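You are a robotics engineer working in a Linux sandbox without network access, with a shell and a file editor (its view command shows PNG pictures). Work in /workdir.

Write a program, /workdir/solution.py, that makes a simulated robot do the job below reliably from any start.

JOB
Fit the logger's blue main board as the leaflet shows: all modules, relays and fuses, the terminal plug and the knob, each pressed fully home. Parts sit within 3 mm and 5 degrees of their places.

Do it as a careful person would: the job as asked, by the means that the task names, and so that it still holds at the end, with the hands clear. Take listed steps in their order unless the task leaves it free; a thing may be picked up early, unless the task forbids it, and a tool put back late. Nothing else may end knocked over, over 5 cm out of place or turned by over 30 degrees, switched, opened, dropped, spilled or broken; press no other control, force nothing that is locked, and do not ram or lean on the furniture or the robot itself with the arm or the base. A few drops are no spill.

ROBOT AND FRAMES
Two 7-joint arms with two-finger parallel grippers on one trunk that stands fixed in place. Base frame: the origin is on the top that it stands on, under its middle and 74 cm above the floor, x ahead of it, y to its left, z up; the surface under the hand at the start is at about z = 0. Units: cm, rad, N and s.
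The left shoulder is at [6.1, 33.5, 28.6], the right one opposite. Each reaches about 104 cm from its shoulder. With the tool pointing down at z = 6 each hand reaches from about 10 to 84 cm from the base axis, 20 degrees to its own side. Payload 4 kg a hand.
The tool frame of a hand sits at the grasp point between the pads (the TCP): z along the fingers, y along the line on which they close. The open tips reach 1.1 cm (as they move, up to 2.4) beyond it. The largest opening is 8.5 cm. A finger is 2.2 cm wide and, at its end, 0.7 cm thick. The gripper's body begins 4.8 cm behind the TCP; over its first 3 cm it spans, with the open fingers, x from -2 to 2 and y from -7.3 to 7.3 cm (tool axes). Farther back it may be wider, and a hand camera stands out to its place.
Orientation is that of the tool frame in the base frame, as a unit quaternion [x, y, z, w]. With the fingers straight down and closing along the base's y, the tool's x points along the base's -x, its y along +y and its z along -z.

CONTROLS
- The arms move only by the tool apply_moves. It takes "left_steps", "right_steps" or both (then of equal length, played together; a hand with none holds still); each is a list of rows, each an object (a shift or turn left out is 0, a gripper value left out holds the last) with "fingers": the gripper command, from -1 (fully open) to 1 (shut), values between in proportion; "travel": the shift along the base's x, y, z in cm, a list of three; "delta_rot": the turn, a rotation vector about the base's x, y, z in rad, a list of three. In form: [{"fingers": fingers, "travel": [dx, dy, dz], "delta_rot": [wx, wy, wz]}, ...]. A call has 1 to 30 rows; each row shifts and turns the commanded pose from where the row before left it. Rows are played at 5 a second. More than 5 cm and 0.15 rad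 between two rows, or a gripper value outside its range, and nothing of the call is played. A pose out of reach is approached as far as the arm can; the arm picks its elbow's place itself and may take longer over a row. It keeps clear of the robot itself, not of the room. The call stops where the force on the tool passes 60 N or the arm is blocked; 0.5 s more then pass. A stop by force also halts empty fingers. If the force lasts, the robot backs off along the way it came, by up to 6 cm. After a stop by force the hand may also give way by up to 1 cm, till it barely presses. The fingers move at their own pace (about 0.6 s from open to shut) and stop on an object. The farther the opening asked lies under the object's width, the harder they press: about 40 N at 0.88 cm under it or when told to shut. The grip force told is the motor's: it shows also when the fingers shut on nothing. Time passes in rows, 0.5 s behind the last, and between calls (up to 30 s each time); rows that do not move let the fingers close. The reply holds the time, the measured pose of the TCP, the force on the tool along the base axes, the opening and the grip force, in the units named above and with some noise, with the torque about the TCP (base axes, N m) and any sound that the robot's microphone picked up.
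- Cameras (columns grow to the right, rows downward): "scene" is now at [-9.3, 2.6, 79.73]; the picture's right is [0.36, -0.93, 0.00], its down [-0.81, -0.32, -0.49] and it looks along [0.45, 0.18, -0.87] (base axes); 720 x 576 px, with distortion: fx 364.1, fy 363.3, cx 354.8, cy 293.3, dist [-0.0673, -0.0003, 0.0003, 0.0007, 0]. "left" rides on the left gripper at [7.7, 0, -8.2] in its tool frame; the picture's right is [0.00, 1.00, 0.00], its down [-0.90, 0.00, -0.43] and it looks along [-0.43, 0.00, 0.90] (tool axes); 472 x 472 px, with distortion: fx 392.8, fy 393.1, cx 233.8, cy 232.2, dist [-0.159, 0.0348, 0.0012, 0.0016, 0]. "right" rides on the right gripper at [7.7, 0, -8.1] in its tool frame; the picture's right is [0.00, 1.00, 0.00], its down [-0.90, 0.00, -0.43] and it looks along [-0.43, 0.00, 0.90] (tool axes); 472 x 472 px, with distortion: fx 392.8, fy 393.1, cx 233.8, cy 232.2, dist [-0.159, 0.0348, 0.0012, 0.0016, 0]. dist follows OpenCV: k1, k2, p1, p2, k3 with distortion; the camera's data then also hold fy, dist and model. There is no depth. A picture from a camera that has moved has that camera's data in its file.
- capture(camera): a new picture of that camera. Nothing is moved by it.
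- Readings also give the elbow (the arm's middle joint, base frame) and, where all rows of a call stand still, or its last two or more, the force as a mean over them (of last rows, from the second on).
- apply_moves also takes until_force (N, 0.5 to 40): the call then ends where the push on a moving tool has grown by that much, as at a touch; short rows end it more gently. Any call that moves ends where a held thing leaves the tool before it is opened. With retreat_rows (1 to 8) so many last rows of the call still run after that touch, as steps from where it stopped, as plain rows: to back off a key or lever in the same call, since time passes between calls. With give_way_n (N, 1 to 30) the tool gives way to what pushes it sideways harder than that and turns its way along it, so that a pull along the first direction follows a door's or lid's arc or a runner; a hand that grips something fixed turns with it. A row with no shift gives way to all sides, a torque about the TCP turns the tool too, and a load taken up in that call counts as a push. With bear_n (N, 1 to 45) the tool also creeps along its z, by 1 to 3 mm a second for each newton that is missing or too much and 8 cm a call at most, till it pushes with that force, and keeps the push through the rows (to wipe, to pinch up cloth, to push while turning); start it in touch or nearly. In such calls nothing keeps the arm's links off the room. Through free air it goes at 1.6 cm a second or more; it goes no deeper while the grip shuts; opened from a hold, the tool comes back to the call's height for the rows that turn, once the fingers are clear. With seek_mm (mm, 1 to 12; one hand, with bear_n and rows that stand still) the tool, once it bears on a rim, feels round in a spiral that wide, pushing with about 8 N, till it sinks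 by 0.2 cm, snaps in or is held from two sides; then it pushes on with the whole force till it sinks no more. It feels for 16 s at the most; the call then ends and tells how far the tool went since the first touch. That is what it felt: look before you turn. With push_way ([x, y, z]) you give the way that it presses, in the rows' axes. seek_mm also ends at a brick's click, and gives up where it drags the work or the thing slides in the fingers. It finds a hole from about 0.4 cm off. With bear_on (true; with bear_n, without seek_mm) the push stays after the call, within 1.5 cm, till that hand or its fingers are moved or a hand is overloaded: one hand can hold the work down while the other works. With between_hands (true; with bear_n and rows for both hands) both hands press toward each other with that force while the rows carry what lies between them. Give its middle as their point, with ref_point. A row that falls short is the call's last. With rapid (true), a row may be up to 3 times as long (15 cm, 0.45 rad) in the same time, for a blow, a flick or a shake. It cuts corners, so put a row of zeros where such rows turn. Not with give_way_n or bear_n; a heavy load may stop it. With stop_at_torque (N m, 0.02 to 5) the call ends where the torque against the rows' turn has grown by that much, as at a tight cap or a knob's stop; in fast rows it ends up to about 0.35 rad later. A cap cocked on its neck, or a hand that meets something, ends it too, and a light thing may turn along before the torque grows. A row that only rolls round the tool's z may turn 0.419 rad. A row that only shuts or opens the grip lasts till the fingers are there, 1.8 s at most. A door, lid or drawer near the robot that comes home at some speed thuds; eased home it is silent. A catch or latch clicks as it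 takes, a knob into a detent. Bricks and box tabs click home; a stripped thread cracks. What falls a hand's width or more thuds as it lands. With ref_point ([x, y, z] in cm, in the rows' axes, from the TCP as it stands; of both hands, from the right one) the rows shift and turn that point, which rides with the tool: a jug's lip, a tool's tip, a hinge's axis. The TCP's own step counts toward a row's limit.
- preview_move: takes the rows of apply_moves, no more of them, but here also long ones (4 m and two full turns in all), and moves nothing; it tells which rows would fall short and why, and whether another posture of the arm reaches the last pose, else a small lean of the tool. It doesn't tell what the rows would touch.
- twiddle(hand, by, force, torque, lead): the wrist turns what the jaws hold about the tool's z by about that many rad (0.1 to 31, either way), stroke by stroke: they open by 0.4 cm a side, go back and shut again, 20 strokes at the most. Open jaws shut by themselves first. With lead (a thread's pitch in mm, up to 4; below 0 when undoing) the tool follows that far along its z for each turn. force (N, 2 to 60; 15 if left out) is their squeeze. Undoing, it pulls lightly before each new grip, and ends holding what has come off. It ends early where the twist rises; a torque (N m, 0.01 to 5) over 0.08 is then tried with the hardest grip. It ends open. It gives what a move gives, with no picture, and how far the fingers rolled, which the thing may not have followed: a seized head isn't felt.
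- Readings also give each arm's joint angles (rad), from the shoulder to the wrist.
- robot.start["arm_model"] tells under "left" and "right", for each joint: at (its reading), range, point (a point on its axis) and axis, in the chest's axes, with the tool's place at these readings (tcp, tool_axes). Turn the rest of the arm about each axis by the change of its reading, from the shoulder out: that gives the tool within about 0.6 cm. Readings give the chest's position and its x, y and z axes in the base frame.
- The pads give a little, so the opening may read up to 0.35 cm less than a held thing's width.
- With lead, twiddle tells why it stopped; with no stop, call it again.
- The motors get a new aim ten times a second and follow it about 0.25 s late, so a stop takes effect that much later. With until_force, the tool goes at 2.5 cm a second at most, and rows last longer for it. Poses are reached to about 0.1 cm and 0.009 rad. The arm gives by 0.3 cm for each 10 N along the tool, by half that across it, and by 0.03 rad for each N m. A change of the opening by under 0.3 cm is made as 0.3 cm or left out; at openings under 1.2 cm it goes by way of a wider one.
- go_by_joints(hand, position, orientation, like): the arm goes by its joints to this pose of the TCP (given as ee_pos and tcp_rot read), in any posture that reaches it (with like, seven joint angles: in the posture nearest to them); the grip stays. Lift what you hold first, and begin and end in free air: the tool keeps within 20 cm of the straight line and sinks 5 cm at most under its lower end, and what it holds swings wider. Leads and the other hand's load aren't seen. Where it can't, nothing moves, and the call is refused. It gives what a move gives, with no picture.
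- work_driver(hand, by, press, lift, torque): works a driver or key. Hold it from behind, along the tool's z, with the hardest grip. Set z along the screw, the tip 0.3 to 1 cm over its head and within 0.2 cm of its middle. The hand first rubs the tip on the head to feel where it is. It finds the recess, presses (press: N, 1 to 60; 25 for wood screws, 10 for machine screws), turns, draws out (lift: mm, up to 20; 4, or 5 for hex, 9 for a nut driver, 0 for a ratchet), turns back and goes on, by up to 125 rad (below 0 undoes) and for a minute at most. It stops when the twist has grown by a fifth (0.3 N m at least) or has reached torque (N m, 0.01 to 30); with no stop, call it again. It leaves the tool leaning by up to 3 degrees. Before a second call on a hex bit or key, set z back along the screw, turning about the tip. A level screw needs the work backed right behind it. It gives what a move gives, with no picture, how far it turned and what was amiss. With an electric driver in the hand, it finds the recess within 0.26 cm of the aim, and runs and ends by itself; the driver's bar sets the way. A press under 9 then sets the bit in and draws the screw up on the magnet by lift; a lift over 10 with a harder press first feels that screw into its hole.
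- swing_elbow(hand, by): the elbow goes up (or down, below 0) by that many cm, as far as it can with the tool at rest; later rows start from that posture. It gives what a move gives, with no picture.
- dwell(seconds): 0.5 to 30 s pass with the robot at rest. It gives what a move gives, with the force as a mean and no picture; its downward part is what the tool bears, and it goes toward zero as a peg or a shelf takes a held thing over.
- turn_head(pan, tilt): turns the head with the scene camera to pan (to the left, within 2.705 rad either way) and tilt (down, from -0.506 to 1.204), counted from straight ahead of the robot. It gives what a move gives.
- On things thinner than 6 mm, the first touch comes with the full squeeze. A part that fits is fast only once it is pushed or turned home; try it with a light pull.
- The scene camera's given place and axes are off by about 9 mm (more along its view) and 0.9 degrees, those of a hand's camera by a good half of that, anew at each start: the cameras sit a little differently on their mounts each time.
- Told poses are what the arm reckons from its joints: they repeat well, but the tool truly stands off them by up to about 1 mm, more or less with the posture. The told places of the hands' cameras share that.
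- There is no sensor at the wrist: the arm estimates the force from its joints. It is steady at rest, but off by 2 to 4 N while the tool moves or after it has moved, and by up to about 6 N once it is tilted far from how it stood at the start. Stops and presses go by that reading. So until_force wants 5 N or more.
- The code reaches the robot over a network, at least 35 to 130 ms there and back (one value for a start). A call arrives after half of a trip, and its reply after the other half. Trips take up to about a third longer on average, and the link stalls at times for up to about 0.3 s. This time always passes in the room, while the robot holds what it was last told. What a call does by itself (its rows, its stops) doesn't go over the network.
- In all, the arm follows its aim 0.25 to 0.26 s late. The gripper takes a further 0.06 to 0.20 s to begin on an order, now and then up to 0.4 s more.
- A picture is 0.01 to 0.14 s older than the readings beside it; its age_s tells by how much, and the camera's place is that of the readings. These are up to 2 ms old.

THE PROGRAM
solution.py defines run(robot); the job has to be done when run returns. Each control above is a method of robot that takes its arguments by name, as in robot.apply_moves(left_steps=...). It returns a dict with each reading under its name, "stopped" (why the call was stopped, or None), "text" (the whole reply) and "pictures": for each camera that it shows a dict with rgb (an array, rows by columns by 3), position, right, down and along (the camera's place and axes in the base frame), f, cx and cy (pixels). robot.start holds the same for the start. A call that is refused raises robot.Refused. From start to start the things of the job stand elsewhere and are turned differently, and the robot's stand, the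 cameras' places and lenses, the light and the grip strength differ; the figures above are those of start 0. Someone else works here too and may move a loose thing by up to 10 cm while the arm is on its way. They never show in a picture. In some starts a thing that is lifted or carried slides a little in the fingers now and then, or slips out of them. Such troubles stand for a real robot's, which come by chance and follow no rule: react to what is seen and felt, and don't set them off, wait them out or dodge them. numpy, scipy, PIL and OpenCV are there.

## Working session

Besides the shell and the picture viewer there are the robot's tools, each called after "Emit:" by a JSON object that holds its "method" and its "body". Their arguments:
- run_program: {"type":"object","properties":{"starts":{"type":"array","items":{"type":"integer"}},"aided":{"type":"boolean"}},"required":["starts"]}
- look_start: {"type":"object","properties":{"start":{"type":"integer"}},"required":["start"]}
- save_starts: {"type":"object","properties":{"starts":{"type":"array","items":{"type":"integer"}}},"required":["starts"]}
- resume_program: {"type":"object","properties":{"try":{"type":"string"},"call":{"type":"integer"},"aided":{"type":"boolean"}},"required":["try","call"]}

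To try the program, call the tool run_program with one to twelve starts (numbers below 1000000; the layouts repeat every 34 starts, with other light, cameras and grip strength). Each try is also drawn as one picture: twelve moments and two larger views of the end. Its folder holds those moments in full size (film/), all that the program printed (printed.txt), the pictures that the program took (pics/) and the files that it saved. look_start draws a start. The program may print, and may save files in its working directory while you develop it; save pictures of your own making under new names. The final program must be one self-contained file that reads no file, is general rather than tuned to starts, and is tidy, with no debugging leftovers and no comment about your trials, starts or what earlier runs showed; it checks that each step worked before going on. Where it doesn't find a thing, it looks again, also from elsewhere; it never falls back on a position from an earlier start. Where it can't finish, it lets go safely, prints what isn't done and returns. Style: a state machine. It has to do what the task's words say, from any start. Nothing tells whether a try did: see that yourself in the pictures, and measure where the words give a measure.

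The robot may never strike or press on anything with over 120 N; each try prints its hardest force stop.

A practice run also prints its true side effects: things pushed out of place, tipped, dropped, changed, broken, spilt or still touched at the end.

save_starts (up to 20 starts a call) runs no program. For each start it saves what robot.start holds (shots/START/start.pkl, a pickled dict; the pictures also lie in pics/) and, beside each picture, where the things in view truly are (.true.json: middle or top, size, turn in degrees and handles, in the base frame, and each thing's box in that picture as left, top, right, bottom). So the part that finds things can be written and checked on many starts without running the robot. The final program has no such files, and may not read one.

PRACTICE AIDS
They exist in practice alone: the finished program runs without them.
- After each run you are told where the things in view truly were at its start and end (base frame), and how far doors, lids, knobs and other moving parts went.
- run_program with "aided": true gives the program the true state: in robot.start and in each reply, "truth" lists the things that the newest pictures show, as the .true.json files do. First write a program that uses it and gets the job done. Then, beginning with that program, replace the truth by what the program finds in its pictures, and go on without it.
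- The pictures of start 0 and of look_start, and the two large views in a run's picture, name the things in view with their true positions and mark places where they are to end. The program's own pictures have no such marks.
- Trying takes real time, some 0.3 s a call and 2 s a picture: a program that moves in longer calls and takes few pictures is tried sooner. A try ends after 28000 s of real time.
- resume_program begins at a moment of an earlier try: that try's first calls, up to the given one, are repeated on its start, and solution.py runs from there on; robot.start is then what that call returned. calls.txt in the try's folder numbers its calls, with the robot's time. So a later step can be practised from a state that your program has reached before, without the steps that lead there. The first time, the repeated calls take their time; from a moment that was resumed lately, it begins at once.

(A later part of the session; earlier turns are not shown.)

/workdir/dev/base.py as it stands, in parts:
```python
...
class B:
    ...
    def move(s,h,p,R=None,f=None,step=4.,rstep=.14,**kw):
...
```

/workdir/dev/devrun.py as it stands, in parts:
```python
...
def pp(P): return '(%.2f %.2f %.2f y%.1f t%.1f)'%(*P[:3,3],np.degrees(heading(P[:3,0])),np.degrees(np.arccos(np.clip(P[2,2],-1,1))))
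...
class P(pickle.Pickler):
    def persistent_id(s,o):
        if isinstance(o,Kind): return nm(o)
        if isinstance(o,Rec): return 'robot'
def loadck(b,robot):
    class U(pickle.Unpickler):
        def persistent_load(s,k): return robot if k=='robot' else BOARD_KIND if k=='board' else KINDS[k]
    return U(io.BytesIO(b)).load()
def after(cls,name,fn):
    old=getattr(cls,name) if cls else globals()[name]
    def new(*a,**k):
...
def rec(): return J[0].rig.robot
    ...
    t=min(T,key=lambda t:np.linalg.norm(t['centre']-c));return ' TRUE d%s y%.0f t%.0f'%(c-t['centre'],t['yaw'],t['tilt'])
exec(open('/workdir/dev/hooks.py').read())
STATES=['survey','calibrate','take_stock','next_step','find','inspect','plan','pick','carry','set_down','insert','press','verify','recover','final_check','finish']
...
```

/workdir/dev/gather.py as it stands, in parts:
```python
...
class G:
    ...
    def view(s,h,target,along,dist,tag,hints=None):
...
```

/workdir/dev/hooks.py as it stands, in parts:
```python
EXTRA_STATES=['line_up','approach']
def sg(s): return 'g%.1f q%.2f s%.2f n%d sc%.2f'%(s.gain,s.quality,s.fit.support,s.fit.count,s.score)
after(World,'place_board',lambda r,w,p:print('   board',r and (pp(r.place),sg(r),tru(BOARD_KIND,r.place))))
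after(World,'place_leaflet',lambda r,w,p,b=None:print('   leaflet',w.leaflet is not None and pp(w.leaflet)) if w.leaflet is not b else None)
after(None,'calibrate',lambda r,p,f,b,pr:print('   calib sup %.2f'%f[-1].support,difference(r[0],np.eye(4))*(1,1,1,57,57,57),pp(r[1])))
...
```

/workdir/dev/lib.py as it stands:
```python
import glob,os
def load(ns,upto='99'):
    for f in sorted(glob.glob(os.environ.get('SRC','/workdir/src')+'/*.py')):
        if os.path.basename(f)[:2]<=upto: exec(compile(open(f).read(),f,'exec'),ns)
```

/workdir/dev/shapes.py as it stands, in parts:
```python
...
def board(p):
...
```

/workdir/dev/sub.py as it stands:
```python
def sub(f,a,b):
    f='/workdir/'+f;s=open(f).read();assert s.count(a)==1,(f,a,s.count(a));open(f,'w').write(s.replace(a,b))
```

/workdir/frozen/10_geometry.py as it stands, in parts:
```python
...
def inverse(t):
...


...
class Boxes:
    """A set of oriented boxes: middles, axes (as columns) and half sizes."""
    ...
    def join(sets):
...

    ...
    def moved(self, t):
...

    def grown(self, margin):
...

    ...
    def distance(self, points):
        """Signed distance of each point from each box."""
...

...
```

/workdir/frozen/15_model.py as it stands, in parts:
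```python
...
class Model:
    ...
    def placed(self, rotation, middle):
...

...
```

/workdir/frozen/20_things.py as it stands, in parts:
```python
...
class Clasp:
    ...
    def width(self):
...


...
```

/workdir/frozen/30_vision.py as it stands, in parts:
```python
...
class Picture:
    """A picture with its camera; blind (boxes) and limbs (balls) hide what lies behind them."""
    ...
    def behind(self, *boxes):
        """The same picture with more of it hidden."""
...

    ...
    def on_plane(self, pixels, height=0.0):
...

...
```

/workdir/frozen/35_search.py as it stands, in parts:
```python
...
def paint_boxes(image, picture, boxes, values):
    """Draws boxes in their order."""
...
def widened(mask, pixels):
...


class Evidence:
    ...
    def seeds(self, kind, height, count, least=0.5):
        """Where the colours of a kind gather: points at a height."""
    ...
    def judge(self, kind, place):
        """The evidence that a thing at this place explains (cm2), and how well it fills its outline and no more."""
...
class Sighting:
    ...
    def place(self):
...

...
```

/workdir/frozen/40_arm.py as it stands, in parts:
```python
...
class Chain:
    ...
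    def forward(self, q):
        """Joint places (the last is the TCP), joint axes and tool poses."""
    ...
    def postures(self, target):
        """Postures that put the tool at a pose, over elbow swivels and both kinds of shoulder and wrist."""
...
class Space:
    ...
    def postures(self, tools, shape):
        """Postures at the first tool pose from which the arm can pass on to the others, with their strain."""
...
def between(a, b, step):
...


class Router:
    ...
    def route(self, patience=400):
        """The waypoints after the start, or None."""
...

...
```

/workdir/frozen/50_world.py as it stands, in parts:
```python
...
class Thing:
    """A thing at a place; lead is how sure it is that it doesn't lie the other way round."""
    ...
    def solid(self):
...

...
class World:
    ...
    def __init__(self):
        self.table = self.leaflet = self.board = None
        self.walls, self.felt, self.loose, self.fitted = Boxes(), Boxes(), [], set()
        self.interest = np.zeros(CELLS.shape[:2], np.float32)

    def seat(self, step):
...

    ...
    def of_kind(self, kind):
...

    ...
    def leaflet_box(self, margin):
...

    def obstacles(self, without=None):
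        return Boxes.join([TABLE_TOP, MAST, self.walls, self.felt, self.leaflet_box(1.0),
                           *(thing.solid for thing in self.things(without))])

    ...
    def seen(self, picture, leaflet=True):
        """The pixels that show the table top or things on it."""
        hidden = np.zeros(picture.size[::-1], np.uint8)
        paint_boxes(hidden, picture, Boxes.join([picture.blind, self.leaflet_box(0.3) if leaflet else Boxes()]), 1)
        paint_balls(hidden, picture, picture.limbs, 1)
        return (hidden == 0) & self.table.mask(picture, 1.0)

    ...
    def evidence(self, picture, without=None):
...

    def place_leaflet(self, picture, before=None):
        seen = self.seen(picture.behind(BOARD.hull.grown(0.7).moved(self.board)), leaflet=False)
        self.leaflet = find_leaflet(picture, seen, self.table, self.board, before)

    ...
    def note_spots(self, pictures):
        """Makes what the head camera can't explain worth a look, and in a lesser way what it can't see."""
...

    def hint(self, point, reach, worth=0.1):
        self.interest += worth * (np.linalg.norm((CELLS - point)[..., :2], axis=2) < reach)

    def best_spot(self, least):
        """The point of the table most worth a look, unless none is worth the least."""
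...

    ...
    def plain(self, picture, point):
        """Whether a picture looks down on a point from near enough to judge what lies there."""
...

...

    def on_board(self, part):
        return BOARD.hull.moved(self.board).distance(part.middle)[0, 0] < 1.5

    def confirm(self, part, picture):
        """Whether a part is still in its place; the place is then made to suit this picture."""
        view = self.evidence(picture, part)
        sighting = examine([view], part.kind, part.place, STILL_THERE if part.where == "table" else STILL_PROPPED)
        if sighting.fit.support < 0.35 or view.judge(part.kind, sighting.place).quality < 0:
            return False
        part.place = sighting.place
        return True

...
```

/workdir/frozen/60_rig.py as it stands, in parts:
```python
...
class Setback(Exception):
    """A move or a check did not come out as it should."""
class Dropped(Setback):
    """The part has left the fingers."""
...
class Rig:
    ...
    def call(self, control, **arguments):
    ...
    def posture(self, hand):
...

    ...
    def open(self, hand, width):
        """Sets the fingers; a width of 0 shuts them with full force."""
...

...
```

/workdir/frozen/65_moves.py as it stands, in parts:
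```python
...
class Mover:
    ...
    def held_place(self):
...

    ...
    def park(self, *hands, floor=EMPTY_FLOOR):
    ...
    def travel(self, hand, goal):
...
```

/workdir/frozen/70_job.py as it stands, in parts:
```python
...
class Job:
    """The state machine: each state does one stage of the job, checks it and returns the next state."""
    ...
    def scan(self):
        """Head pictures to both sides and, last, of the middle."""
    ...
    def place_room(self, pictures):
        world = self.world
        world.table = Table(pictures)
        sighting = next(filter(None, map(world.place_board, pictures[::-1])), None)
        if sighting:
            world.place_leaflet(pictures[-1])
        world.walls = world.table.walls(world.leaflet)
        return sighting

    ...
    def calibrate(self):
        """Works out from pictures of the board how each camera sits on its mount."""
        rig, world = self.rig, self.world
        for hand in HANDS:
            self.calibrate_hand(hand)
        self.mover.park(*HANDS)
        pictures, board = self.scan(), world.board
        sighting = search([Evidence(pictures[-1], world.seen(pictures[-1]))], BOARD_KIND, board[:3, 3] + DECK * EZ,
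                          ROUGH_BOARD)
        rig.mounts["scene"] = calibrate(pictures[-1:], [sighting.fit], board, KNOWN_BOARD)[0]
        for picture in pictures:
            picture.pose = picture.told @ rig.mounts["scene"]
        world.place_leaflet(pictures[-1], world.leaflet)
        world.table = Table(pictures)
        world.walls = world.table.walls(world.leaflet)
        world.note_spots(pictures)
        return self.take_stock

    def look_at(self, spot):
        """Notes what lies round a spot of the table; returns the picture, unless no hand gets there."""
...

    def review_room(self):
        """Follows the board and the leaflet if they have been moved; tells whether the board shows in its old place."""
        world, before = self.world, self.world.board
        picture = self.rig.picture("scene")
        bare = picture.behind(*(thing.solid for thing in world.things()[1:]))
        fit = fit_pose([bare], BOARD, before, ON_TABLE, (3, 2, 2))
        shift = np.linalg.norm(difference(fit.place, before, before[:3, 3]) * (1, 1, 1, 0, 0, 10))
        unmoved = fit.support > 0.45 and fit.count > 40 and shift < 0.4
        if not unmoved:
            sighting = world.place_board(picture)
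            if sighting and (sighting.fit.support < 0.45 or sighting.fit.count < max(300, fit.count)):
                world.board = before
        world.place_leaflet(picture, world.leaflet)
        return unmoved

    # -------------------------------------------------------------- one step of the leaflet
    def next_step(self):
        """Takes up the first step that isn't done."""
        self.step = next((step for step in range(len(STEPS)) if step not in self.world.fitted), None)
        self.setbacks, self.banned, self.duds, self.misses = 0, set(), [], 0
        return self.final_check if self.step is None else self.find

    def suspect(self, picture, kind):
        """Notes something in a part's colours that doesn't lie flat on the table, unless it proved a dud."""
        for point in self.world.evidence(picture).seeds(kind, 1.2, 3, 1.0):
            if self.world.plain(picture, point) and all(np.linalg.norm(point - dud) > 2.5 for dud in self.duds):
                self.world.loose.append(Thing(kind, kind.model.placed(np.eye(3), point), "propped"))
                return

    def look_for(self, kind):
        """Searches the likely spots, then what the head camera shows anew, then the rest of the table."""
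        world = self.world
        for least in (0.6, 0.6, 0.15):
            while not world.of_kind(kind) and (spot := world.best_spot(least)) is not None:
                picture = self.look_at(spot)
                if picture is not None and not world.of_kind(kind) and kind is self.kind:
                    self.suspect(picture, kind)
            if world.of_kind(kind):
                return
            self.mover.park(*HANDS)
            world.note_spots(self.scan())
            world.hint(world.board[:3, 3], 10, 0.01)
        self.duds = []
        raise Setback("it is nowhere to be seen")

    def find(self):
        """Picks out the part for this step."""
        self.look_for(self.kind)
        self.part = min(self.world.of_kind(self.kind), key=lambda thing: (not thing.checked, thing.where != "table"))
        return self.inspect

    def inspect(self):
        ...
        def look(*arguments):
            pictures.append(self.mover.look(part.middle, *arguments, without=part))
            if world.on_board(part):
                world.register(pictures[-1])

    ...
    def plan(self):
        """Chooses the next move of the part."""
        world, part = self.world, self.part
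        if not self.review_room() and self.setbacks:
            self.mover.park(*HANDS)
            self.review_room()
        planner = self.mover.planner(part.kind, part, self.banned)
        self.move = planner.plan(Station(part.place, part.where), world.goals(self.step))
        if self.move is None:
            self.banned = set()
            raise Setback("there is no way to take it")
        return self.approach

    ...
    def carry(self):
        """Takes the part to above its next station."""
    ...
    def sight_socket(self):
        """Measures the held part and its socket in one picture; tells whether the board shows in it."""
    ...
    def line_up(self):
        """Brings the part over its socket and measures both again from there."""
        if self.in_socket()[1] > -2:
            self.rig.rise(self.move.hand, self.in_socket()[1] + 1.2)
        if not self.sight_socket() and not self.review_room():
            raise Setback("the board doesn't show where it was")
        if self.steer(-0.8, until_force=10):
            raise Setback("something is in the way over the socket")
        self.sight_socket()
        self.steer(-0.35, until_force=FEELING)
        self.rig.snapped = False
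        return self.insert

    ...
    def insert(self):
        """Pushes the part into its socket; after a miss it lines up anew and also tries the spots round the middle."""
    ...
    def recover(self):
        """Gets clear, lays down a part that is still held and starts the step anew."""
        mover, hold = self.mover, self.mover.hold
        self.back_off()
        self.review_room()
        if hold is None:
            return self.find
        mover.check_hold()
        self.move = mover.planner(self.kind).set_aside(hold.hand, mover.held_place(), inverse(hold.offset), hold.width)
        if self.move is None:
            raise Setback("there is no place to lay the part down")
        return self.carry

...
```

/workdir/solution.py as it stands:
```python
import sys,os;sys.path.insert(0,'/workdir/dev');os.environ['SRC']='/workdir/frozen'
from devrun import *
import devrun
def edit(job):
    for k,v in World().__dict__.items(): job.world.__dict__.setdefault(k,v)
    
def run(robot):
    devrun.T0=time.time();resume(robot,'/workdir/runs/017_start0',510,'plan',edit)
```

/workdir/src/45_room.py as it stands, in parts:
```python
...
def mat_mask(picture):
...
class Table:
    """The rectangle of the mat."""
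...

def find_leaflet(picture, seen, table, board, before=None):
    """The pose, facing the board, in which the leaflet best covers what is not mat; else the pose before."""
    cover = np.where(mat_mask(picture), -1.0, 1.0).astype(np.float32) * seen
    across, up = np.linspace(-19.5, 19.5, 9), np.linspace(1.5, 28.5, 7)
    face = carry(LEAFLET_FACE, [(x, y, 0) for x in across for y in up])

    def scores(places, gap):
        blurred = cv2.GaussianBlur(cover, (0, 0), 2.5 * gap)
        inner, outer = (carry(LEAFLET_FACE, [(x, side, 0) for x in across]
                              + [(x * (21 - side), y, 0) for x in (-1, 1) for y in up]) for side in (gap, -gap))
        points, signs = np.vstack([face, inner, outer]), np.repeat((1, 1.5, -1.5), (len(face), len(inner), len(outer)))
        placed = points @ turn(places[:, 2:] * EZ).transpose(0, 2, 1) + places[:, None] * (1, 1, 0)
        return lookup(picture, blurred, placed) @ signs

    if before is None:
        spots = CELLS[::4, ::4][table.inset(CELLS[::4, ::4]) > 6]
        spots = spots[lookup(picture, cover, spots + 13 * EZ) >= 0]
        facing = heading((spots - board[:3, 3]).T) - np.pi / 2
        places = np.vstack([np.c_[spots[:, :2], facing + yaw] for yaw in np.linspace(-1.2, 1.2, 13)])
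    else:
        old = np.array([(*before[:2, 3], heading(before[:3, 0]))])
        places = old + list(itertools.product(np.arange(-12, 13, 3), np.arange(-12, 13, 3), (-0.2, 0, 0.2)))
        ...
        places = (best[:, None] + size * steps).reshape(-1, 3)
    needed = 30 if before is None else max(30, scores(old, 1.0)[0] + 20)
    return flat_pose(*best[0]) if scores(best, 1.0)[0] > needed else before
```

View /workdir/viz/a.png

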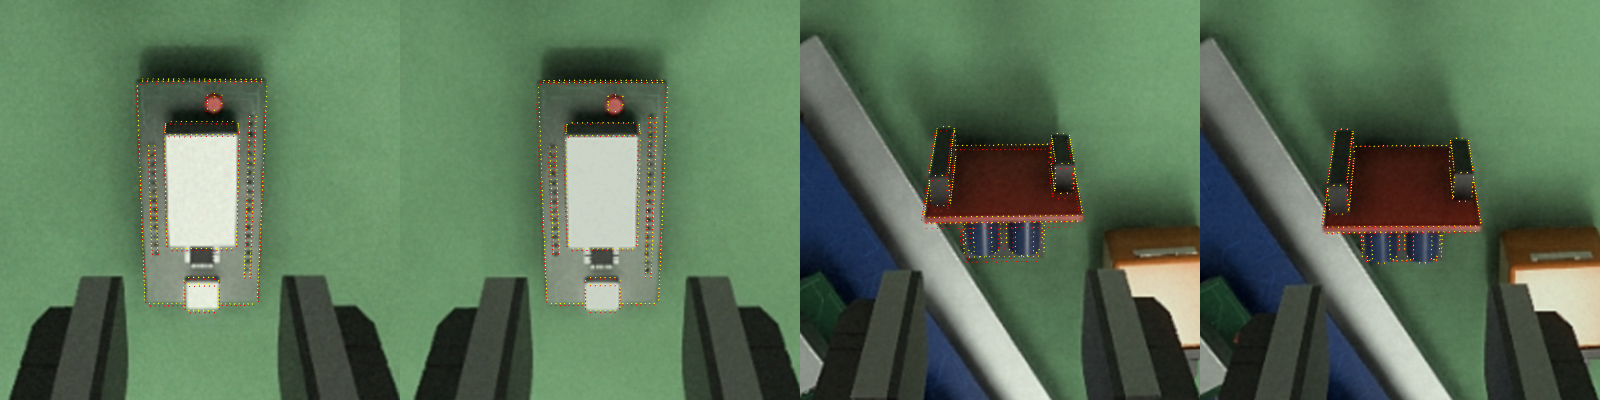

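```bash
cd /workdir && export OMP_NUM_THREADS=1 OPENBLAS_NUM_THREADS=1 && python3 - <<'X'
import sys;sys.path.insert(0,'dev')
from sub import sub
R,W,Jb='src/45_room.py','src/50_world.py','src/70_job.py'
sub(R,'''def find_leaflet(picture, seen, table, board, before=None):
    """The pose, facing the board, in which the leaflet best covers what is not mat; else the pose before."""''','''def find_leaflet(picture, seen, table, board, before, lead):
    """The pose in which the leaflet best covers what is not mat, if it leads the pose before by enough; else that."""''')
sub(R,'scores(old, 1.0)[0] + 20)','scores(old, 1.0)[0] + lead)')
sub(W,'''    def place_leaflet(self, picture, before=None):
        seen = self.seen(picture.behind(BOARD.hull.grown(0.7).moved(self.board)), leaflet=False)
        self.leaflet = find_leaflet(picture, seen, self.table, self.board, before)''','''    def place_leaflet(self, picture, lead=12):
        seen = self.seen(picture.behind(BOARD.hull.grown(0.7).moved(self.board)), leaflet=False)
        self.leaflet = find_leaflet(picture, seen, self.table, self.board, self.leaflet, lead)''')
sub(W,'''        self.table = self.leaflet = self.board = None
        self.walls, self.felt, self.loose, self.fitted = Boxes(), Boxes(), [], set()
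''','''        self.table = self.leaflet = self.board = self.overview = None
        self.walls, self.felt, self.loose, self.fitted = Boxes(), Boxes(), [], set()
        self.leaflet_margin, self.changes = 3.5, []
''')
sub(W,'self.felt, self.leaflet_box(1.0),','self.felt, self.leaflet_box(self.leaflet_margin),')
sub(W,'self.leaflet_box(0.3) if leaflet','self.leaflet_box(0.8) if leaflet')
sub(W,'''    def hint(self, point, reach, worth=0.1):''','''    def note_changes(self, picture):
        """Compares a head picture with the last one: what has turned up unexplained is worth a look."""
        before, fitted = self.overview or (picture, self.fitted)
        self.overview = picture, set(self.fitted)
        known = np.zeros(picture.size[::-1], np.uint8)
        newly = [Thing(KINDS[STEPS[step][0]], self.seat(step)) for step in self.fitted - fitted]
        paint_boxes(known, picture, Boxes.join(thing.solid.grown(0.6) for thing in self.loose + newly), 1)
        change = (np.abs(picture.smooth - before.smooth) / (np.minimum(picture.smooth, before.smooth) + 40)).max(2)
        fresh = ((cv2.blur(change, (3, 3)) > 0.25) & ~mat_mask(picture) & (known == 0)
                 & self.seen(picture) & self.seen(before))
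        count, _, stats, middles = cv2.connectedComponentsWithStats(widened(fresh, 1).astype(np.uint8))
        for index in np.argsort(stats[1:count, cv2.CC_STAT_AREA]) + 1:
            if 30 < stats[index, cv2.CC_STAT_AREA] < 1500:
                point = picture.on_plane(middles[index], SOCKET_TOP)[0]
                self.changes.insert(0, point if self.on_board(point) else picture.on_plane(middles[index], 0.8)[0])
                self.hint(self.changes[0], 3, 2.0)

    def hint(self, point, reach, worth=0.1):''')
sub(W,'''    def on_board(self, part):
        return BOARD.hull.moved(self.board).distance(part.middle)[0, 0] < 1.5
''','''    def on_board(self, point):
        return BOARD.hull.moved(self.board).distance(point)[0, 0] < 1.5

    def suspects(self, picture, kind, anywhere):
        """Points in a picture where a kind of part may lie although it doesn't show as lying flat on the table."""
        self.changes = [point for point in self.changes if not any(
            np.linalg.norm(point - thing.middle) < thing.kind.model.radius for thing in self.loose)]
        coloured = [point for point in self.evidence(picture).seeds(kind, 1.2, 3, 1.0)
                    if anywhere or not (self.on_board(point) or self.leaflet_box(2.0).distance(point).min() < 0)]
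        return [point for point in self.changes + coloured if self.plain(picture, point)]
''')
sub(W,'''        if sighting.fit.support < 0.35 or view.judge(part.kind, sighting.place).quality < 0:
            return False''','''        quality = view.judge(part.kind, sighting.place).quality
        if quality < 0 or sighting.fit.support + quality < 0.45:
            return False''')
sub(Jb,'''        world.table = Table(pictures)
        sighting = next(''','''        world.table, world.leaflet = Table(pictures), None
        sighting = next(''')
sub(Jb,'''        world.place_leaflet(pictures[-1], world.leaflet)
        world.table = Table(pictures)
''','''        world.place_leaflet(pictures[-1], 0)
        world.table, world.leaflet_margin = Table(pictures), 1.5
''')
sub(Jb,'''    def review_room(self):
        """Follows the board and the leaflet if they have been moved; tells whether the board shows in its old place."""
        world, before = self.world, self.world.board
        picture = self.rig.picture("scene")
''','''    def review_room(self, picture):
        """Follows the board and the leaflet if they have been moved; tells whether the board shows in its old place."""
        world, before = self.world, self.world.board
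''')
sub(Jb,'''        world.place_leaflet(picture, world.leaflet)
        return unmoved
''','''        world.place_leaflet(picture)
        return unmoved

    def overlook(self):
        """Parks the arms and notes with the head camera what has changed."""
        self.mover.park(*HANDS)
        picture = self.rig.picture("scene")
        self.review_room(picture)
        self.world.note_changes(picture)
        return self.find
''')
sub(Jb,'''        self.setbacks, self.banned, self.duds, self.misses = 0, set(), [], 0
        return self.final_check if self.step is None else self.find

    def suspect(self, picture, kind):
        """Notes something in a part's colours that doesn't lie flat on the table, unless it proved a dud."""
        for point in self.world.evidence(picture).seeds(kind, 1.2, 3, 1.0):
            if self.world.plain(picture, point) and all(np.linalg.norm(point - dud) > 2.5 for dud in self.duds):
                self.world.loose.append(Thing(kind, kind.model.placed(np.eye(3), point), "propped"))
                return

    def look_for(self, kind):
        """Searches the likely spots, then what the head camera shows anew, then the rest of the table."""
        world = self.world
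        for least in (0.6, 0.6, 0.15):
            while not world.of_kind(kind) and (spot := world.best_spot(least)) is not None:
                picture = self.look_at(spot)
                if picture is not None and not world.of_kind(kind) and kind is self.kind:
                    self.suspect(picture, kind)
            if world.of_kind(kind):
                return
            self.mover.park(*HANDS)
            world.note_spots(self.scan())
            world.hint(world.board[:3, 3], 10, 0.01)
        self.duds = []
        raise Setback("it is nowhere to be seen")

    def find(self):
        """Picks out the part for this step."""
        self.look_for(self.kind)
        self.part = min(self.world.of_kind(self.kind), key=lambda thing: (not thing.checked, thing.where != "table"))
        return self.inspect
''','''        self.setbacks, self.banned, self.duds, self.misses, self.world.changes = 0, set(), [], 0, []
        return self.final_check if self.step is None else self.overlook

    def look_round(self, least, anywhere):
        """Looks at one spot after another until it sees the part, or something that may be the part."""
        world, kind = self.world, self.kind
        while not world.of_kind(kind) and (spot := world.best_spot(least)) is not None:
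            picture = self.look_at(spot)
            if picture is not None and not world.of_kind(kind):
                points = [point for point in world.suspects(picture, kind, anywhere)
                          if all(np.linalg.norm(point - dud) > 2.5 for dud in self.duds)]
                world.loose += [Thing(kind, kind.model.placed(np.eye(3), point), "unclear") for point in points[:1]]

    def find(self):
        """Searches the likely spots, then what the head camera shows anew, then the rest of the table."""
        world = self.world
        for least, anywhere in ((0.6, False), (0.6, True), (0.15, True)):
            self.look_round(least, anywhere)
            if world.of_kind(self.kind):
                self.part = min(world.of_kind(self.kind), key=lambda part: (not part.checked, part.where != "table"))
                return self.inspect
            self.mover.park(*HANDS)
            world.note_spots(self.scan())
            world.hint(world.board[:3, 3], 10, 0.01)
        self.duds = []
        raise Setback("it is nowhere to be seen")
''')
sub(Jb,'if world.on_board(part):','if world.on_board(part.middle):')
sub(Jb,'''        if not self.review_room() and self.setbacks:
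            self.mover.park(*HANDS)
            self.review_room()
''','''        self.review_room(self.rig.picture("scene"))
''')
sub(Jb,'if not self.sight_socket() and not self.review_room():','if not self.sight_socket() and not self.review_room(self.rig.picture("scene")):')
sub(Jb,'''        self.review_room()
        if hold is None:
            return self.find
''','''        if hold is None:
            return self.overlook
        self.review_room(self.rig.picture("scene"))
''')
sub('dev/hooks.py',"EXTRA_STATES=['line_up','approach']","EXTRA_STATES=['line_up','approach','overlook']")
sub('dev/hooks.py',"after(World,'place_leaflet',lambda r,w,p,b=None:print('   leaflet',w.leaflet is not None and pp(w.leaflet)) if w.leaflet is not b else None)",'''LL=[None]
def leaf(r,w,*a):
    if w.leaflet is not LL[0]: print('   leaflet',w.leaflet is not None and pp(w.leaflet));LL[0]=w.leaflet
after(World,'place_leaflet',leaf)
after(World,'note_changes',lambda r,w,p:w.changes and print('   changes',np.array(w.changes).round(1).tolist(),'pic',rec().pics))''')
X
cat >> dev/hooks.py <<'X'

DROP=eval(os.environ.get('DROP','None'))
DR=np.random.default_rng(int(os.environ.get('SEED','0')));DROPPED={}
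_carry=Job.carry
def carry_and_drop(job):
    """practice only: lets the part fall on the way, to exercise the recovery"""
    if DROP and DROPPED.get(job.step,0)<DROP.get('each',1) and job.step in DROP.get('steps',range(10)) and (job.move.end.where=='board' or not DROP.get('board')):
        DROPPED[job.step]=DROPPED.get(job.step,0)+1;m=job.mover;h=job.move.hand
        way=m.route(h,job.move.postures[1])
        if way:
            qs=np.vstack([between(a,b,.05) for a,b in zip([job.rig.posture(h)]+way,way)])
            P=job.rig.chains[h].forward(qs)[2]@m.hold.offset
            ok=np.arange(1,len(qs))
            if DROP.get('board'): ok=[k for k in ok if np.all(np.abs(carry(inverse(job.world.board),P[k,:3,3])[:2])<(12.5,8))] or ok[-1:]
            m.travel(h,qs[DR.choice(ok)]);print('  ** DROP at',pp(m.held_place()));job.rig.open(h,job.rig.width(h)+1.2)
            job.rig.call('dwell',seconds=1.5);raise Dropped('dropped for practice')
    return _carry(job)
Job.carry=carry_and_drop
X
cat > dev/use_dev.sh <<'X'
# use_dev.sh ["DROP dict"] [seed]
rm -rf /workdir/frozen; cp -r /workdir/src /workdir/frozen
printf 'import sys,os\nos.environ["SRC"]="/workdir/frozen"\nos.environ["DROP"]="%s"\nos.environ["SEED"]="%s"\nsys.path.insert(0,"/workdir/dev")\nfrom devrun import run\n' "${1:-None}" "${2:-0}" > /workdir/solution.py
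X
grep -n "overview\|pictures" dev/devrun.py | head; python3 -c "
import sys;sys.path.insert(0,'dev')
from devrun import *" && python3 dev/build.py && python3 -c "import ast;ast.parse(open('solution.py').read())" && wc solution.py
```

```text
59:            if tb is not None: pics=tb.__dict__.pop('pictures',None)
61:            if tb is not None and pics: tb.pictures=pics
  2592  15236 130928 solution.py
```

```bash
cd /workdir && python3 - <<'X'
import sys;sys.path.insert(0,'dev')
from sub import sub
sub('dev/devrun.py',"        if isinstance(o,Rec): return 'robot'\n","""        if isinstance(o,Rec): return 'robot'
        if isinstance(o,Picture):
            if not hasattr(o,'file'):
                o.file=os.path.abspath('kept_%d.pkl'%rec().n);pickle.dump({k:v.astype(np.float16) if k in('rgb','smooth') else v for k,v in o.__dict__.items()},open(o.file,'wb'))
            return o.file
""")
sub('dev/devrun.py',"        def persistent_load(s,k): return robot","""        def persistent_load(s,k):
            if k.endswith('.pkl'):
                p=Picture.__new__(Picture);p.__dict__={a:v.astype(np.float32) if a in('rgb','smooth') else v for a,v in pickle.load(open(k,'rb')).items()};return p
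            return robot""")
X
df -h /workdir | tail -1
```

```text
/dev/vda        252G  4.1G   78G   5% /
```

Emit:
{"method": "run_program", "body": {"starts": [3]}}

```text
start 3: the program ran to its end; ended at 1827 s after 964 calls; force stops 0; side effects: none; picture: runs/019_start3/film.png
truly, at the start (base frame, cm): blue main board middle [22.3, -3.6, 2.1], turned -87.0 degrees; display module middle [11.0, 19.7, 0.9], turned -73.0 degrees; controller module middle [27.0, 14.1, 0.9], turned 2.0 degrees; red driver module middle [10.2, -13.0, 1.4], turned 164.0 degrees; purple shunt module middle [5.0, -19.8, 1.0], turned 81.0 degrees; orange relay middle [15.8, -28.3, 1.1], turned 71.0 degrees; orange relay middle [7.5, -6.8, 1.1], turned -26.0 degrees; red blade fuse middle [29.2, 21.1, 0.2], turned -51.0 degrees; blue blade fuse middle [21.2, 32.5, 0.2], turned 153.0 degrees; green terminal plug middle [36.8, -32.9, 0.8], turned 65.0 degrees; silver knob middle [25.9, -25.8, 0.9], turned -106.0 degrees; logger leaflet middle [49.4, 6.0, 13.3], turned -99.0 degrees; fuse stand middle [22.5, 26.5, 0.6], turned -90.0 degrees
truly, at the end (base frame, cm): blue main board middle [22.3, -3.6, 2.1], turned -87.0 degrees; display module middle [25.8, 2.8, 3.0], turned -87.0 degrees; controller module middle [20.5, 2.9, 2.9], turned -87.0 degrees; red driver module middle [26.1, -4.8, 3.4], turned -87.0 degrees; purple shunt module middle [20.9, -4.5, 3.1], turned -88.0 degrees; orange relay middle [26.8, -10.6, 4.0], turned -87.0 degrees; orange relay middle [22.4, -10.8, 4.0], turned -87.0 degrees; red blade fuse middle [16.4, 4.7, 3.2], turned -87.0 degrees; blue blade fuse middle [16.7, 0.7, 3.2], turned -88.0 degrees; green terminal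 plug middle [17.0, -4.7, 3.2], turned -87.0 degrees; silver knob middle [18.3, -11.4, 3.9], turned 171.0 degrees
All parts are fitted.
```

```bash
cd /workdir && cp solution.py bak/sol_019.py && sh dev/use_dev.sh
```

```text
(no output)
```

Emit:
{"method": "run_program", "body": {"starts": [1,2,12], "aided": true}}

```text
start 1: the program ran to its end; ended at 1306 s after 462 calls; force stops 0; side effects: none; picture: runs/020_start1/film.png
truly, at the start (base frame, cm): blue main board middle [25.8, 3.4, 2.1], turned 93.0 degrees; display module middle [23.1, 33.9, 0.9], turned 8.0 degrees; controller module middle [11.8, 20.0, 0.9], turned -168.0 degrees; red driver module middle [33.1, -30.9, 1.4], turned -114.0 degrees; purple shunt module middle [27.2, -39.2, 1.0], turned 161.0 degrees; orange relay middle [23.5, -13.1, 1.1], turned 67.0 degrees; orange relay middle [22.0, -31.3, 1.1], turned 56.0 degrees; red blade fuse middle [48.8, 31.3, 0.2], turned 105.0 degrees; blue blade fuse middle [17.1, 27.5, 0.2], turned -79.0 degrees; green terminal plug middle [16.5, -24.6, 0.8], turned -82.0 degrees; silver knob middle [22.4, -19.4, 0.9], turned -155.0 degrees; logger leaflet middle [50.4, -16.9, 13.3], turned -89.0 degrees; fuse stand middle [27.5, 26.5, 0.6], turned -90.0 degrees
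truly, at the end (base frame, cm): blue main board middle [25.8, 3.4, 2.1], turned 93.0 degrees; display module middle [22.3, -3.0, 3.0], turned 93.0 degrees; controller module middle [27.5, -3.1, 2.9], turned 93.0 degrees; red driver module middle [21.9, 4.6, 3.4], turned 94.0 degrees; purple shunt module middle [36.5, -34.6, 1.1], turned -34.0 degrees; orange relay middle [23.5, -13.1, 1.1], turned 67.0 degrees; orange relay middle [22.0, -31.3, 1.1], turned 56.0 degrees; red blade fuse middle [48.8, 31.3, 0.2], turned 105.0 degrees; blue blade fuse middle [17.1, 27.5, 0.2], turned -79.0 degrees; green terminal plug middle [16.5, -24.6, 0.8], turned -82.0 degrees; silver knob middle [22.4, -19.4, 0.9], turned -155.0 degrees
l 1080 (robot 343)
[overlook] step 3 #419 pic 418 t 1143 real 1084 (robot 348)
   changes [[36.6, -34.7, 0.8]] pic 422
[find] step 3 #422 pic 422 t 1148 real 1087 (robot 349)
[inspect] step 3 #422 pic 422 t 1148 real 1087 (robot 349)
   measure shunt (36.13 -35.21 1.60 y-34.1 t128.9) g35.7 q0.82 s0.76 n340 sc0.79 lead 8.51 TRUE d[ 0.06  0.02 -0.11] y-34 t129 pic 430
   settle table (36.15 -35.20 1.68 y-34.3 t128.9)  TRUE d[ 0.07  0.03 -0.03] y-34 t129
[plan] step 3 #430 pic 430 t 1163 real 1092 (robot 353)
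   plan None
  !! SETBACK in plan step 3 #431: there is no way to take it
[recover] step 3 #431 pic 431 t 1163 real 1143 (robot 354)
[overlook] step 3 #432 pic 431 t 1195 real 1148 (robot 359)
   changes [[36.6, -34.7, 0.8]] pic 435
[find] step 3 #435 pic 435 t 1200 real 1151 (robot 361)
[inspect] step 3 #435 pic 435 t 1200 real 1151 (robot 361)
   measure shunt (36.21 -35.23 1.60 y-34.3 t128.7) g35.0 q0.81 s0.68 n302 sc0.74 lead 8.08 TRUE d[ 0.14 -0.01 -0.11] y-34 t129 pic 444
   settle table (36.23 -35.23 1.69 y-34.3 t128.9)  TRUE d[ 0.16 -0.   -0.03] y-34 t129
[plan] step 3 #444 pic 444 t 1216 real 1157 (robot 366)
   plan None
  !! SETBACK in plan step 3 #445: there is no way to take it
[recover] step 3 #445 pic 445 t 1216 real 1201 (robot 366)
[overlook] step 3 #446 pic 445 t 1248 real 1207 (robot 373)
   changes [[36.6, -34.7, 0.8]] pic 449
[find] step 3 #449 pic 449 t 1253 real 1209 (robot 374)
[inspect] step 3 #449 pic 449 t 1253 real 1209 (robot 374)
   measure shunt (36.12 -35.20 1.60 y-34.2 t128.8) g35.6 q0.81 s0.73 n341 sc0.77 lead 8.59 TRUE d[ 0.05  0.03 -0.11] y-34 t129 pic 458
   settle table (36.14 -35.19 1.69 y-34.5 t128.9)  TRUE d[ 0.06  0.04 -0.03] y-34 t129
[plan] step 3 #458 pic 458 t 1269 real 1215 (robot 379)
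   plan None
  !! SETBACK in plan step 3 #459: there is no way to take it
[finish] step 3 #459 pic 459 t 1269 real 1255 (robot 380)
Not fitted: shunt, relay, relay, red fuse, blue fuse, plug, knob (there is no way to take it).
SUMMARY calls 462 pics 459 t 1306 real 1263 (robot 388) fitted 3 setbacks 3:carry:ped out of the fingers; 3:plan:e is no way to take it; 3:plan:e is no way to take it; 3:plan:e is no way to take it; 3:plan:e is no way to take it; 3:plan:e is no way to take it; 3:plan:e is no way to take it; 3:plan:e is no way to take it; 3:plan:e is no way to take it; 3:plan:e is no way to take it; 3:plan:e is no way to take it; 3:plan:e is no way to take it; 3:plan:e is no way to take it; 3:plan:e is no way to take it;

start 2: the program ran to its end; ended at 1131 s after 578 calls; force stops 0; side effects: none; picture: runs/020_start2/film.png
truly, at the start (base frame, cm): blue main board middle [18.4, -9.7, 2.1], turned -91.0 degrees; display module middle [27.4, 20.1, 0.9], turned -21.0 degrees; controller module middle [11.4, 21.9, 0.9], turned -137.0 degrees; red driver module middle [31.3, 4.0, 1.4], turned -115.0 degrees; purple shunt module middle [46.4, -27.9, 1.0], turned -28.0 degrees; orange relay middle [36.0, -13.4, 1.1], turned -31.0 degrees; orange relay middle [17.1, -33.6, 1.1], turned 7.0 degrees; red blade fuse middle [17.3, 6.4, 0.2], turned 117.0 degrees; blue blade fuse middle [24.4, 8.9, 0.2], turned -45.0 degrees; silver knob middle [31.6, -30.1, 0.9], turned 145.0 degrees; logger leaflet middle [54.0, 6.7, 13.3], turned -88.0 degrees
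truly, at the end (base frame, cm): blue main board middle [18.4, -9.7, 2.1], turned -91.0 degrees; display module middle [22.3, -3.6, 3.0], turned -91.0 degrees; controller module middle [17.1, -3.1, 2.9], turned -91.0 degrees; red driver module middle [22.1, -11.2, 3.4], turned -91.0 degrees; purple shunt module middle [17.0, -10.5, 3.1], turned -91.0 degrees; orange relay middle [22.4, -17.0, 4.0], turned -91.0 degrees; orange relay middle [18.0, -16.9, 4.0], turned -91.0 degrees; red blade fuse middle [13.2, -1.0, 3.2], turned -92.0 degrees; blue blade fuse middle [13.1, -5.0, 3.3], turned -90.0 degrees; green terminal plug middle [13.1, -10.4, 3.2], turned -91.0 degrees; silver knob middle [13.8, -17.2, 3.9], turned 15.0 degrees
[-0.03 -0.04 -0.03 -0.13  0.04  0.05] sup 0.79 n 68 pic 565 TRUE d[-0.05 -0.04 -0.07] y15/-91 t0/0
   sight_board [-0.05  0.12  0.04  0.13 -0.07  0.2 ] sup 0.76 n 202
     #566 rel [ 0.01 -0.03  1.61 -0.31  0.06 -0.12] F [-0.9, 1.4, 0.2] w 2.0 7N
[insert] step 9 #566 pic 565 t 1103 real 601 (robot 418)
     #567 heard snap
     #567 rel [ 0.14 -0.07 -0.11 -0.24 -0.3  -0.12] F [-2.2, 5.4, 16.4] w 2.0 20N
     #568 rel [ 0.14 -0.07 -0.11 -0.24 -0.3  -0.12] F [-1.6, -0.4, 1.5] w 2.0 
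[verify] step 9 #570 pic 565 t 1112 real 608 (robot 425)
   sight_board [-0.02  0.06 -0.05 -0.06 -0.2   0.17] sup 0.59 n 682
   height 9 -0.05 -0.05 g7.4 q0.50 s0.78 n147 sc0.64 | 0.51 g1.9 q0.07 s0.37 n68 sc0.22 | 1.55 g-9.0 q-0.68 s0.26 n57 sc-0.43 pic 574
[next_step] step 9 #574 pic 574 t 1119 real 612 (robot 427)
[final_check] step None #574 pic 574 t 1119 real 612 (robot 427)
   sight_board [-0.02  0.03 -0.05 -0.    0.07  0.1 ] sup 0.66 n 1223
   height 0 -0.02 -0.03 g45.5 q0.56 s0.83 n466 sc0.70 | -0.02 g45.5 q0.56 s0.83 n467 sc0.70 | 0.42 g19.2 q0.09 s0.39 n213 sc0.24 pic 576
   height 1 -0.02 -0.02 g34.6 q0.62 s0.82 n371 sc0.72 | -0.01 g34.6 q0.62 s0.82 n371 sc0.72 | 0.52 g20.7 q0.31 s0.27 n124 sc0.29 pic 576
   height 2 0.02 0.02 g10.7 q0.30 s0.57 n427 sc0.43 | 0.04 g10.7 q0.30 s0.56 n425 sc0.43 | 0.71 g0.5 q-0.18 s0.33 n263 sc0.07 pic 576
   height 3 0.01 0.01 g19.3 q0.81 s0.94 n191 sc0.88 | 0.01 g19.3 q0.82 s0.94 n191 sc0.88 | 0.62 g11.6 q0.41 s0.43 n95 sc0.42 pic 576
   height 4 0.06 -0.02 g29.7 q0.60 s0.61 n157 sc0.61 | -0.02 g29.7 q0.60 s0.62 n158 sc0.61 | 0.06 g30.1 q0.61 s0.69 n175 sc0.65 pic 576
   height 5 -0.03 -0.04 g31.6 q0.79 s0.73 n208 sc0.76 | -0.03 g31.6 q0.79 s0.73 n209 sc0.76 | 0.45 g24.5 q0.56 s0.34 n99 sc0.45 pic 576
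   height 6 0.03 0.03 g5.2 q0.85 s0.72 n86 sc0.78 | 0.03 g5.2 q0.85 s0.72 n86 sc0.78 | 0.04 g5.2 q0.85 s0.72 n86 sc0.78 pic 576
   height 7 0.06 0.06 g2.6 q0.46 s0.78 n96 sc0.62 | 0.06 g2.6 q0.46 s0.77 n94 sc0.62 | 0.05 g2.6 q0.47 s0.76 n93 sc0.61 pic 576
   height 8 0.04 0.05 g5.8 q0.37 s0.95 n204 sc0.62 | 0.04 g5.8 q0.37 s0.96 n205 sc0.62 | 0.74 g2.7 q0.05 s0.39 n68 sc0.22 pic 576
   height 9 0.01 -0.03 g7.5 q0.50 s0.82 n191 sc0.66 | 0.01 g7.5 q0.50 s0.84 n194 sc0.67 | 1.59 g-5.7 q-0.52 s0.23 n48 sc-0.27 pic 576
[finish] step None #576 pic 576 t 1122 real 617 (robot 428)
All parts are fitted.
SUMMARY calls 578 pics 576 t 1130 real 619 (robot 431) fitted 10 setbacks None:take_stock: found no way there; n; 1:inspect:it can't be made out;

start 12: the program ran to its end; ended at 1142 s after 568 calls; force stops 0; side effects: none; picture: runs/020_start12/film.png
truly, at the start (base frame, cm): blue main board middle [25.2, 5.7, 2.1], turned 59.0 degrees; display module middle [39.8, 32.1, 0.9], turned 174.0 degrees; controller module middle [24.6, 29.5, 0.9], turned 119.0 degrees; red driver module middle [26.4, -14.5, 1.4], turned 109.0 degrees; purple shunt module middle [34.3, -21.0, 1.0], turned 125.0 degrees; orange relay middle [33.7, -12.6, 1.1], turned 141.0 degrees; orange relay middle [26.0, -24.9, 1.1], turned -57.0 degrees; red blade fuse middle [20.2, 38.4, 0.4], turned -126.0 degrees; blue blade fuse middle [34.6, 25.8, 0.2], turned -49.0 degrees; green terminal plug middle [18.3, -18.9, 0.8], turned -6.0 degrees; silver knob middle [12.8, -14.8, 0.9], turned -168.0 degrees; logger leaflet middle [54.9, 1.7, 13.3], turned -84.0 degrees; fuse stand middle [15.9, 39.8, 0.6], turned -108.0 degrees
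truly, at the end (base frame, cm): blue main board middle [25.2, 5.7, 2.1], turned 59.0 degrees; display module middle [18.8, 2.3, 3.0], turned 59.0 degrees; controller module middle [23.0, -0.7, 2.9], turned 60.0 degrees; red driver module middle [22.6, 8.8, 3.4], turned 60.0 degrees; purple shunt module middle [26.8, 5.7, 3.0], turned 60.0 degrees; orange relay middle [29.1, 11.8, 4.0], turned 59.0 degrees; orange relay middle [25.3, 14.1, 4.0], turned 59.0 degrees; red blade fuse middle [20.2, 38.4, 0.4], turned -126.0 degrees; blue blade fuse middle [34.6, 25.8, 0.2], turned -49.0 degrees; green terminal plug middle [18.3, -18.9, 0.8], turned -6.0 degrees; silver knob middle [12.8, -14.8, 0.9], turned -168.0 degrees
 #528 pic 528 t 1058 real 586 (robot 374)
   plan None
  !! SETBACK in plan step 6 #529: there is no way to take it
[recover] step 6 #529 pic 529 t 1058 real 590 (robot 375)
[overlook] step 6 #530 pic 529 t 1064 real 592 (robot 376)
[find] step 6 #533 pic 533 t 1068 real 594 (robot 378)
[inspect] step 6 #533 pic 533 t 1068 real 594 (robot 378)
   measure red fuse (20.96 37.74 -0.05 y53.0 t73.0) g16.6 q0.95 s0.77 n269 sc0.86 lead inf TRUE d[ 0.05 -0.11 -0.17] y-126 t74 pic 540
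   settle propped (20.96 37.74 -0.05 y53.0 t73.0)  TRUE d[ 0.05 -0.11 -0.17] y-126 t74
[plan] step 6 #540 pic 540 t 1083 real 600 (robot 383)
   plan None
  !! SETBACK in plan step 6 #541: there is no way to take it
[recover] step 6 #541 pic 541 t 1083 real 604 (robot 384)
[overlook] step 6 #542 pic 541 t 1088 real 605 (robot 385)
[find] step 6 #545 pic 545 t 1093 real 607 (robot 387)
[inspect] step 6 #545 pic 545 t 1093 real 607 (robot 387)
   measure red fuse (20.97 37.75 -0.03 y53.8 t75.1) g16.5 q0.95 s0.74 n258 sc0.84 lead inf TRUE d[ 0.04 -0.1  -0.19] y-126 t74 pic 552
   settle propped (20.97 37.75 -0.03 y53.8 t75.1)  TRUE d[ 0.04 -0.1  -0.19] y-126 t74
[plan] step 6 #552 pic 552 t 1107 real 613 (robot 391)
   plan None
  !! SETBACK in plan step 6 #553: there is no way to take it
[recover] step 6 #553 pic 553 t 1107 real 620 (robot 392)
[overlook] step 6 #554 pic 553 t 1113 real 621 (robot 393)
[find] step 6 #557 pic 557 t 1118 real 623 (robot 395)
[inspect] step 6 #557 pic 557 t 1118 real 623 (robot 395)
   measure red fuse (21.00 37.72 -0.01 y53.5 t75.6) g16.2 q0.94 s0.73 n256 sc0.84 lead inf TRUE d[ 0.07 -0.13 -0.18] y-126 t74 pic 564
   settle propped (21.00 37.72 -0.01 y53.5 t75.6)  TRUE d[ 0.07 -0.13 -0.18] y-126 t74
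[plan] step 6 #564 pic 564 t 1132 real 630 (robot 401)
   plan None
  !! SETBACK in plan step 6 #565: there is no way to take it
[finish] step 6 #565 pic 565 t 1132 real 635 (robot 401)
Not fitted: red fuse, blue fuse, plug, knob (there is no way to take it).
SUMMARY calls 568 pics 565 t 1142 real 638 (robot 404) fitted 6 setbacks 1:pick:on the part as planned; 1:inspect:no longer where it was; 6:plan:e is no way to take it; 6:plan:e is no way to take it; 6:plan:e is no way to take it; 6:plan:e is no way to take it; 6:plan:e is no way to take it; 6:plan:e is no way to take it; 6:plan:e is no way to take it; 6:plan:e is no way to take it; 6:plan:e is no way to take it; 6:plan:e is no way to take it; 6:plan:e is no way to take it; 6:plan:e is no way to take it;
```

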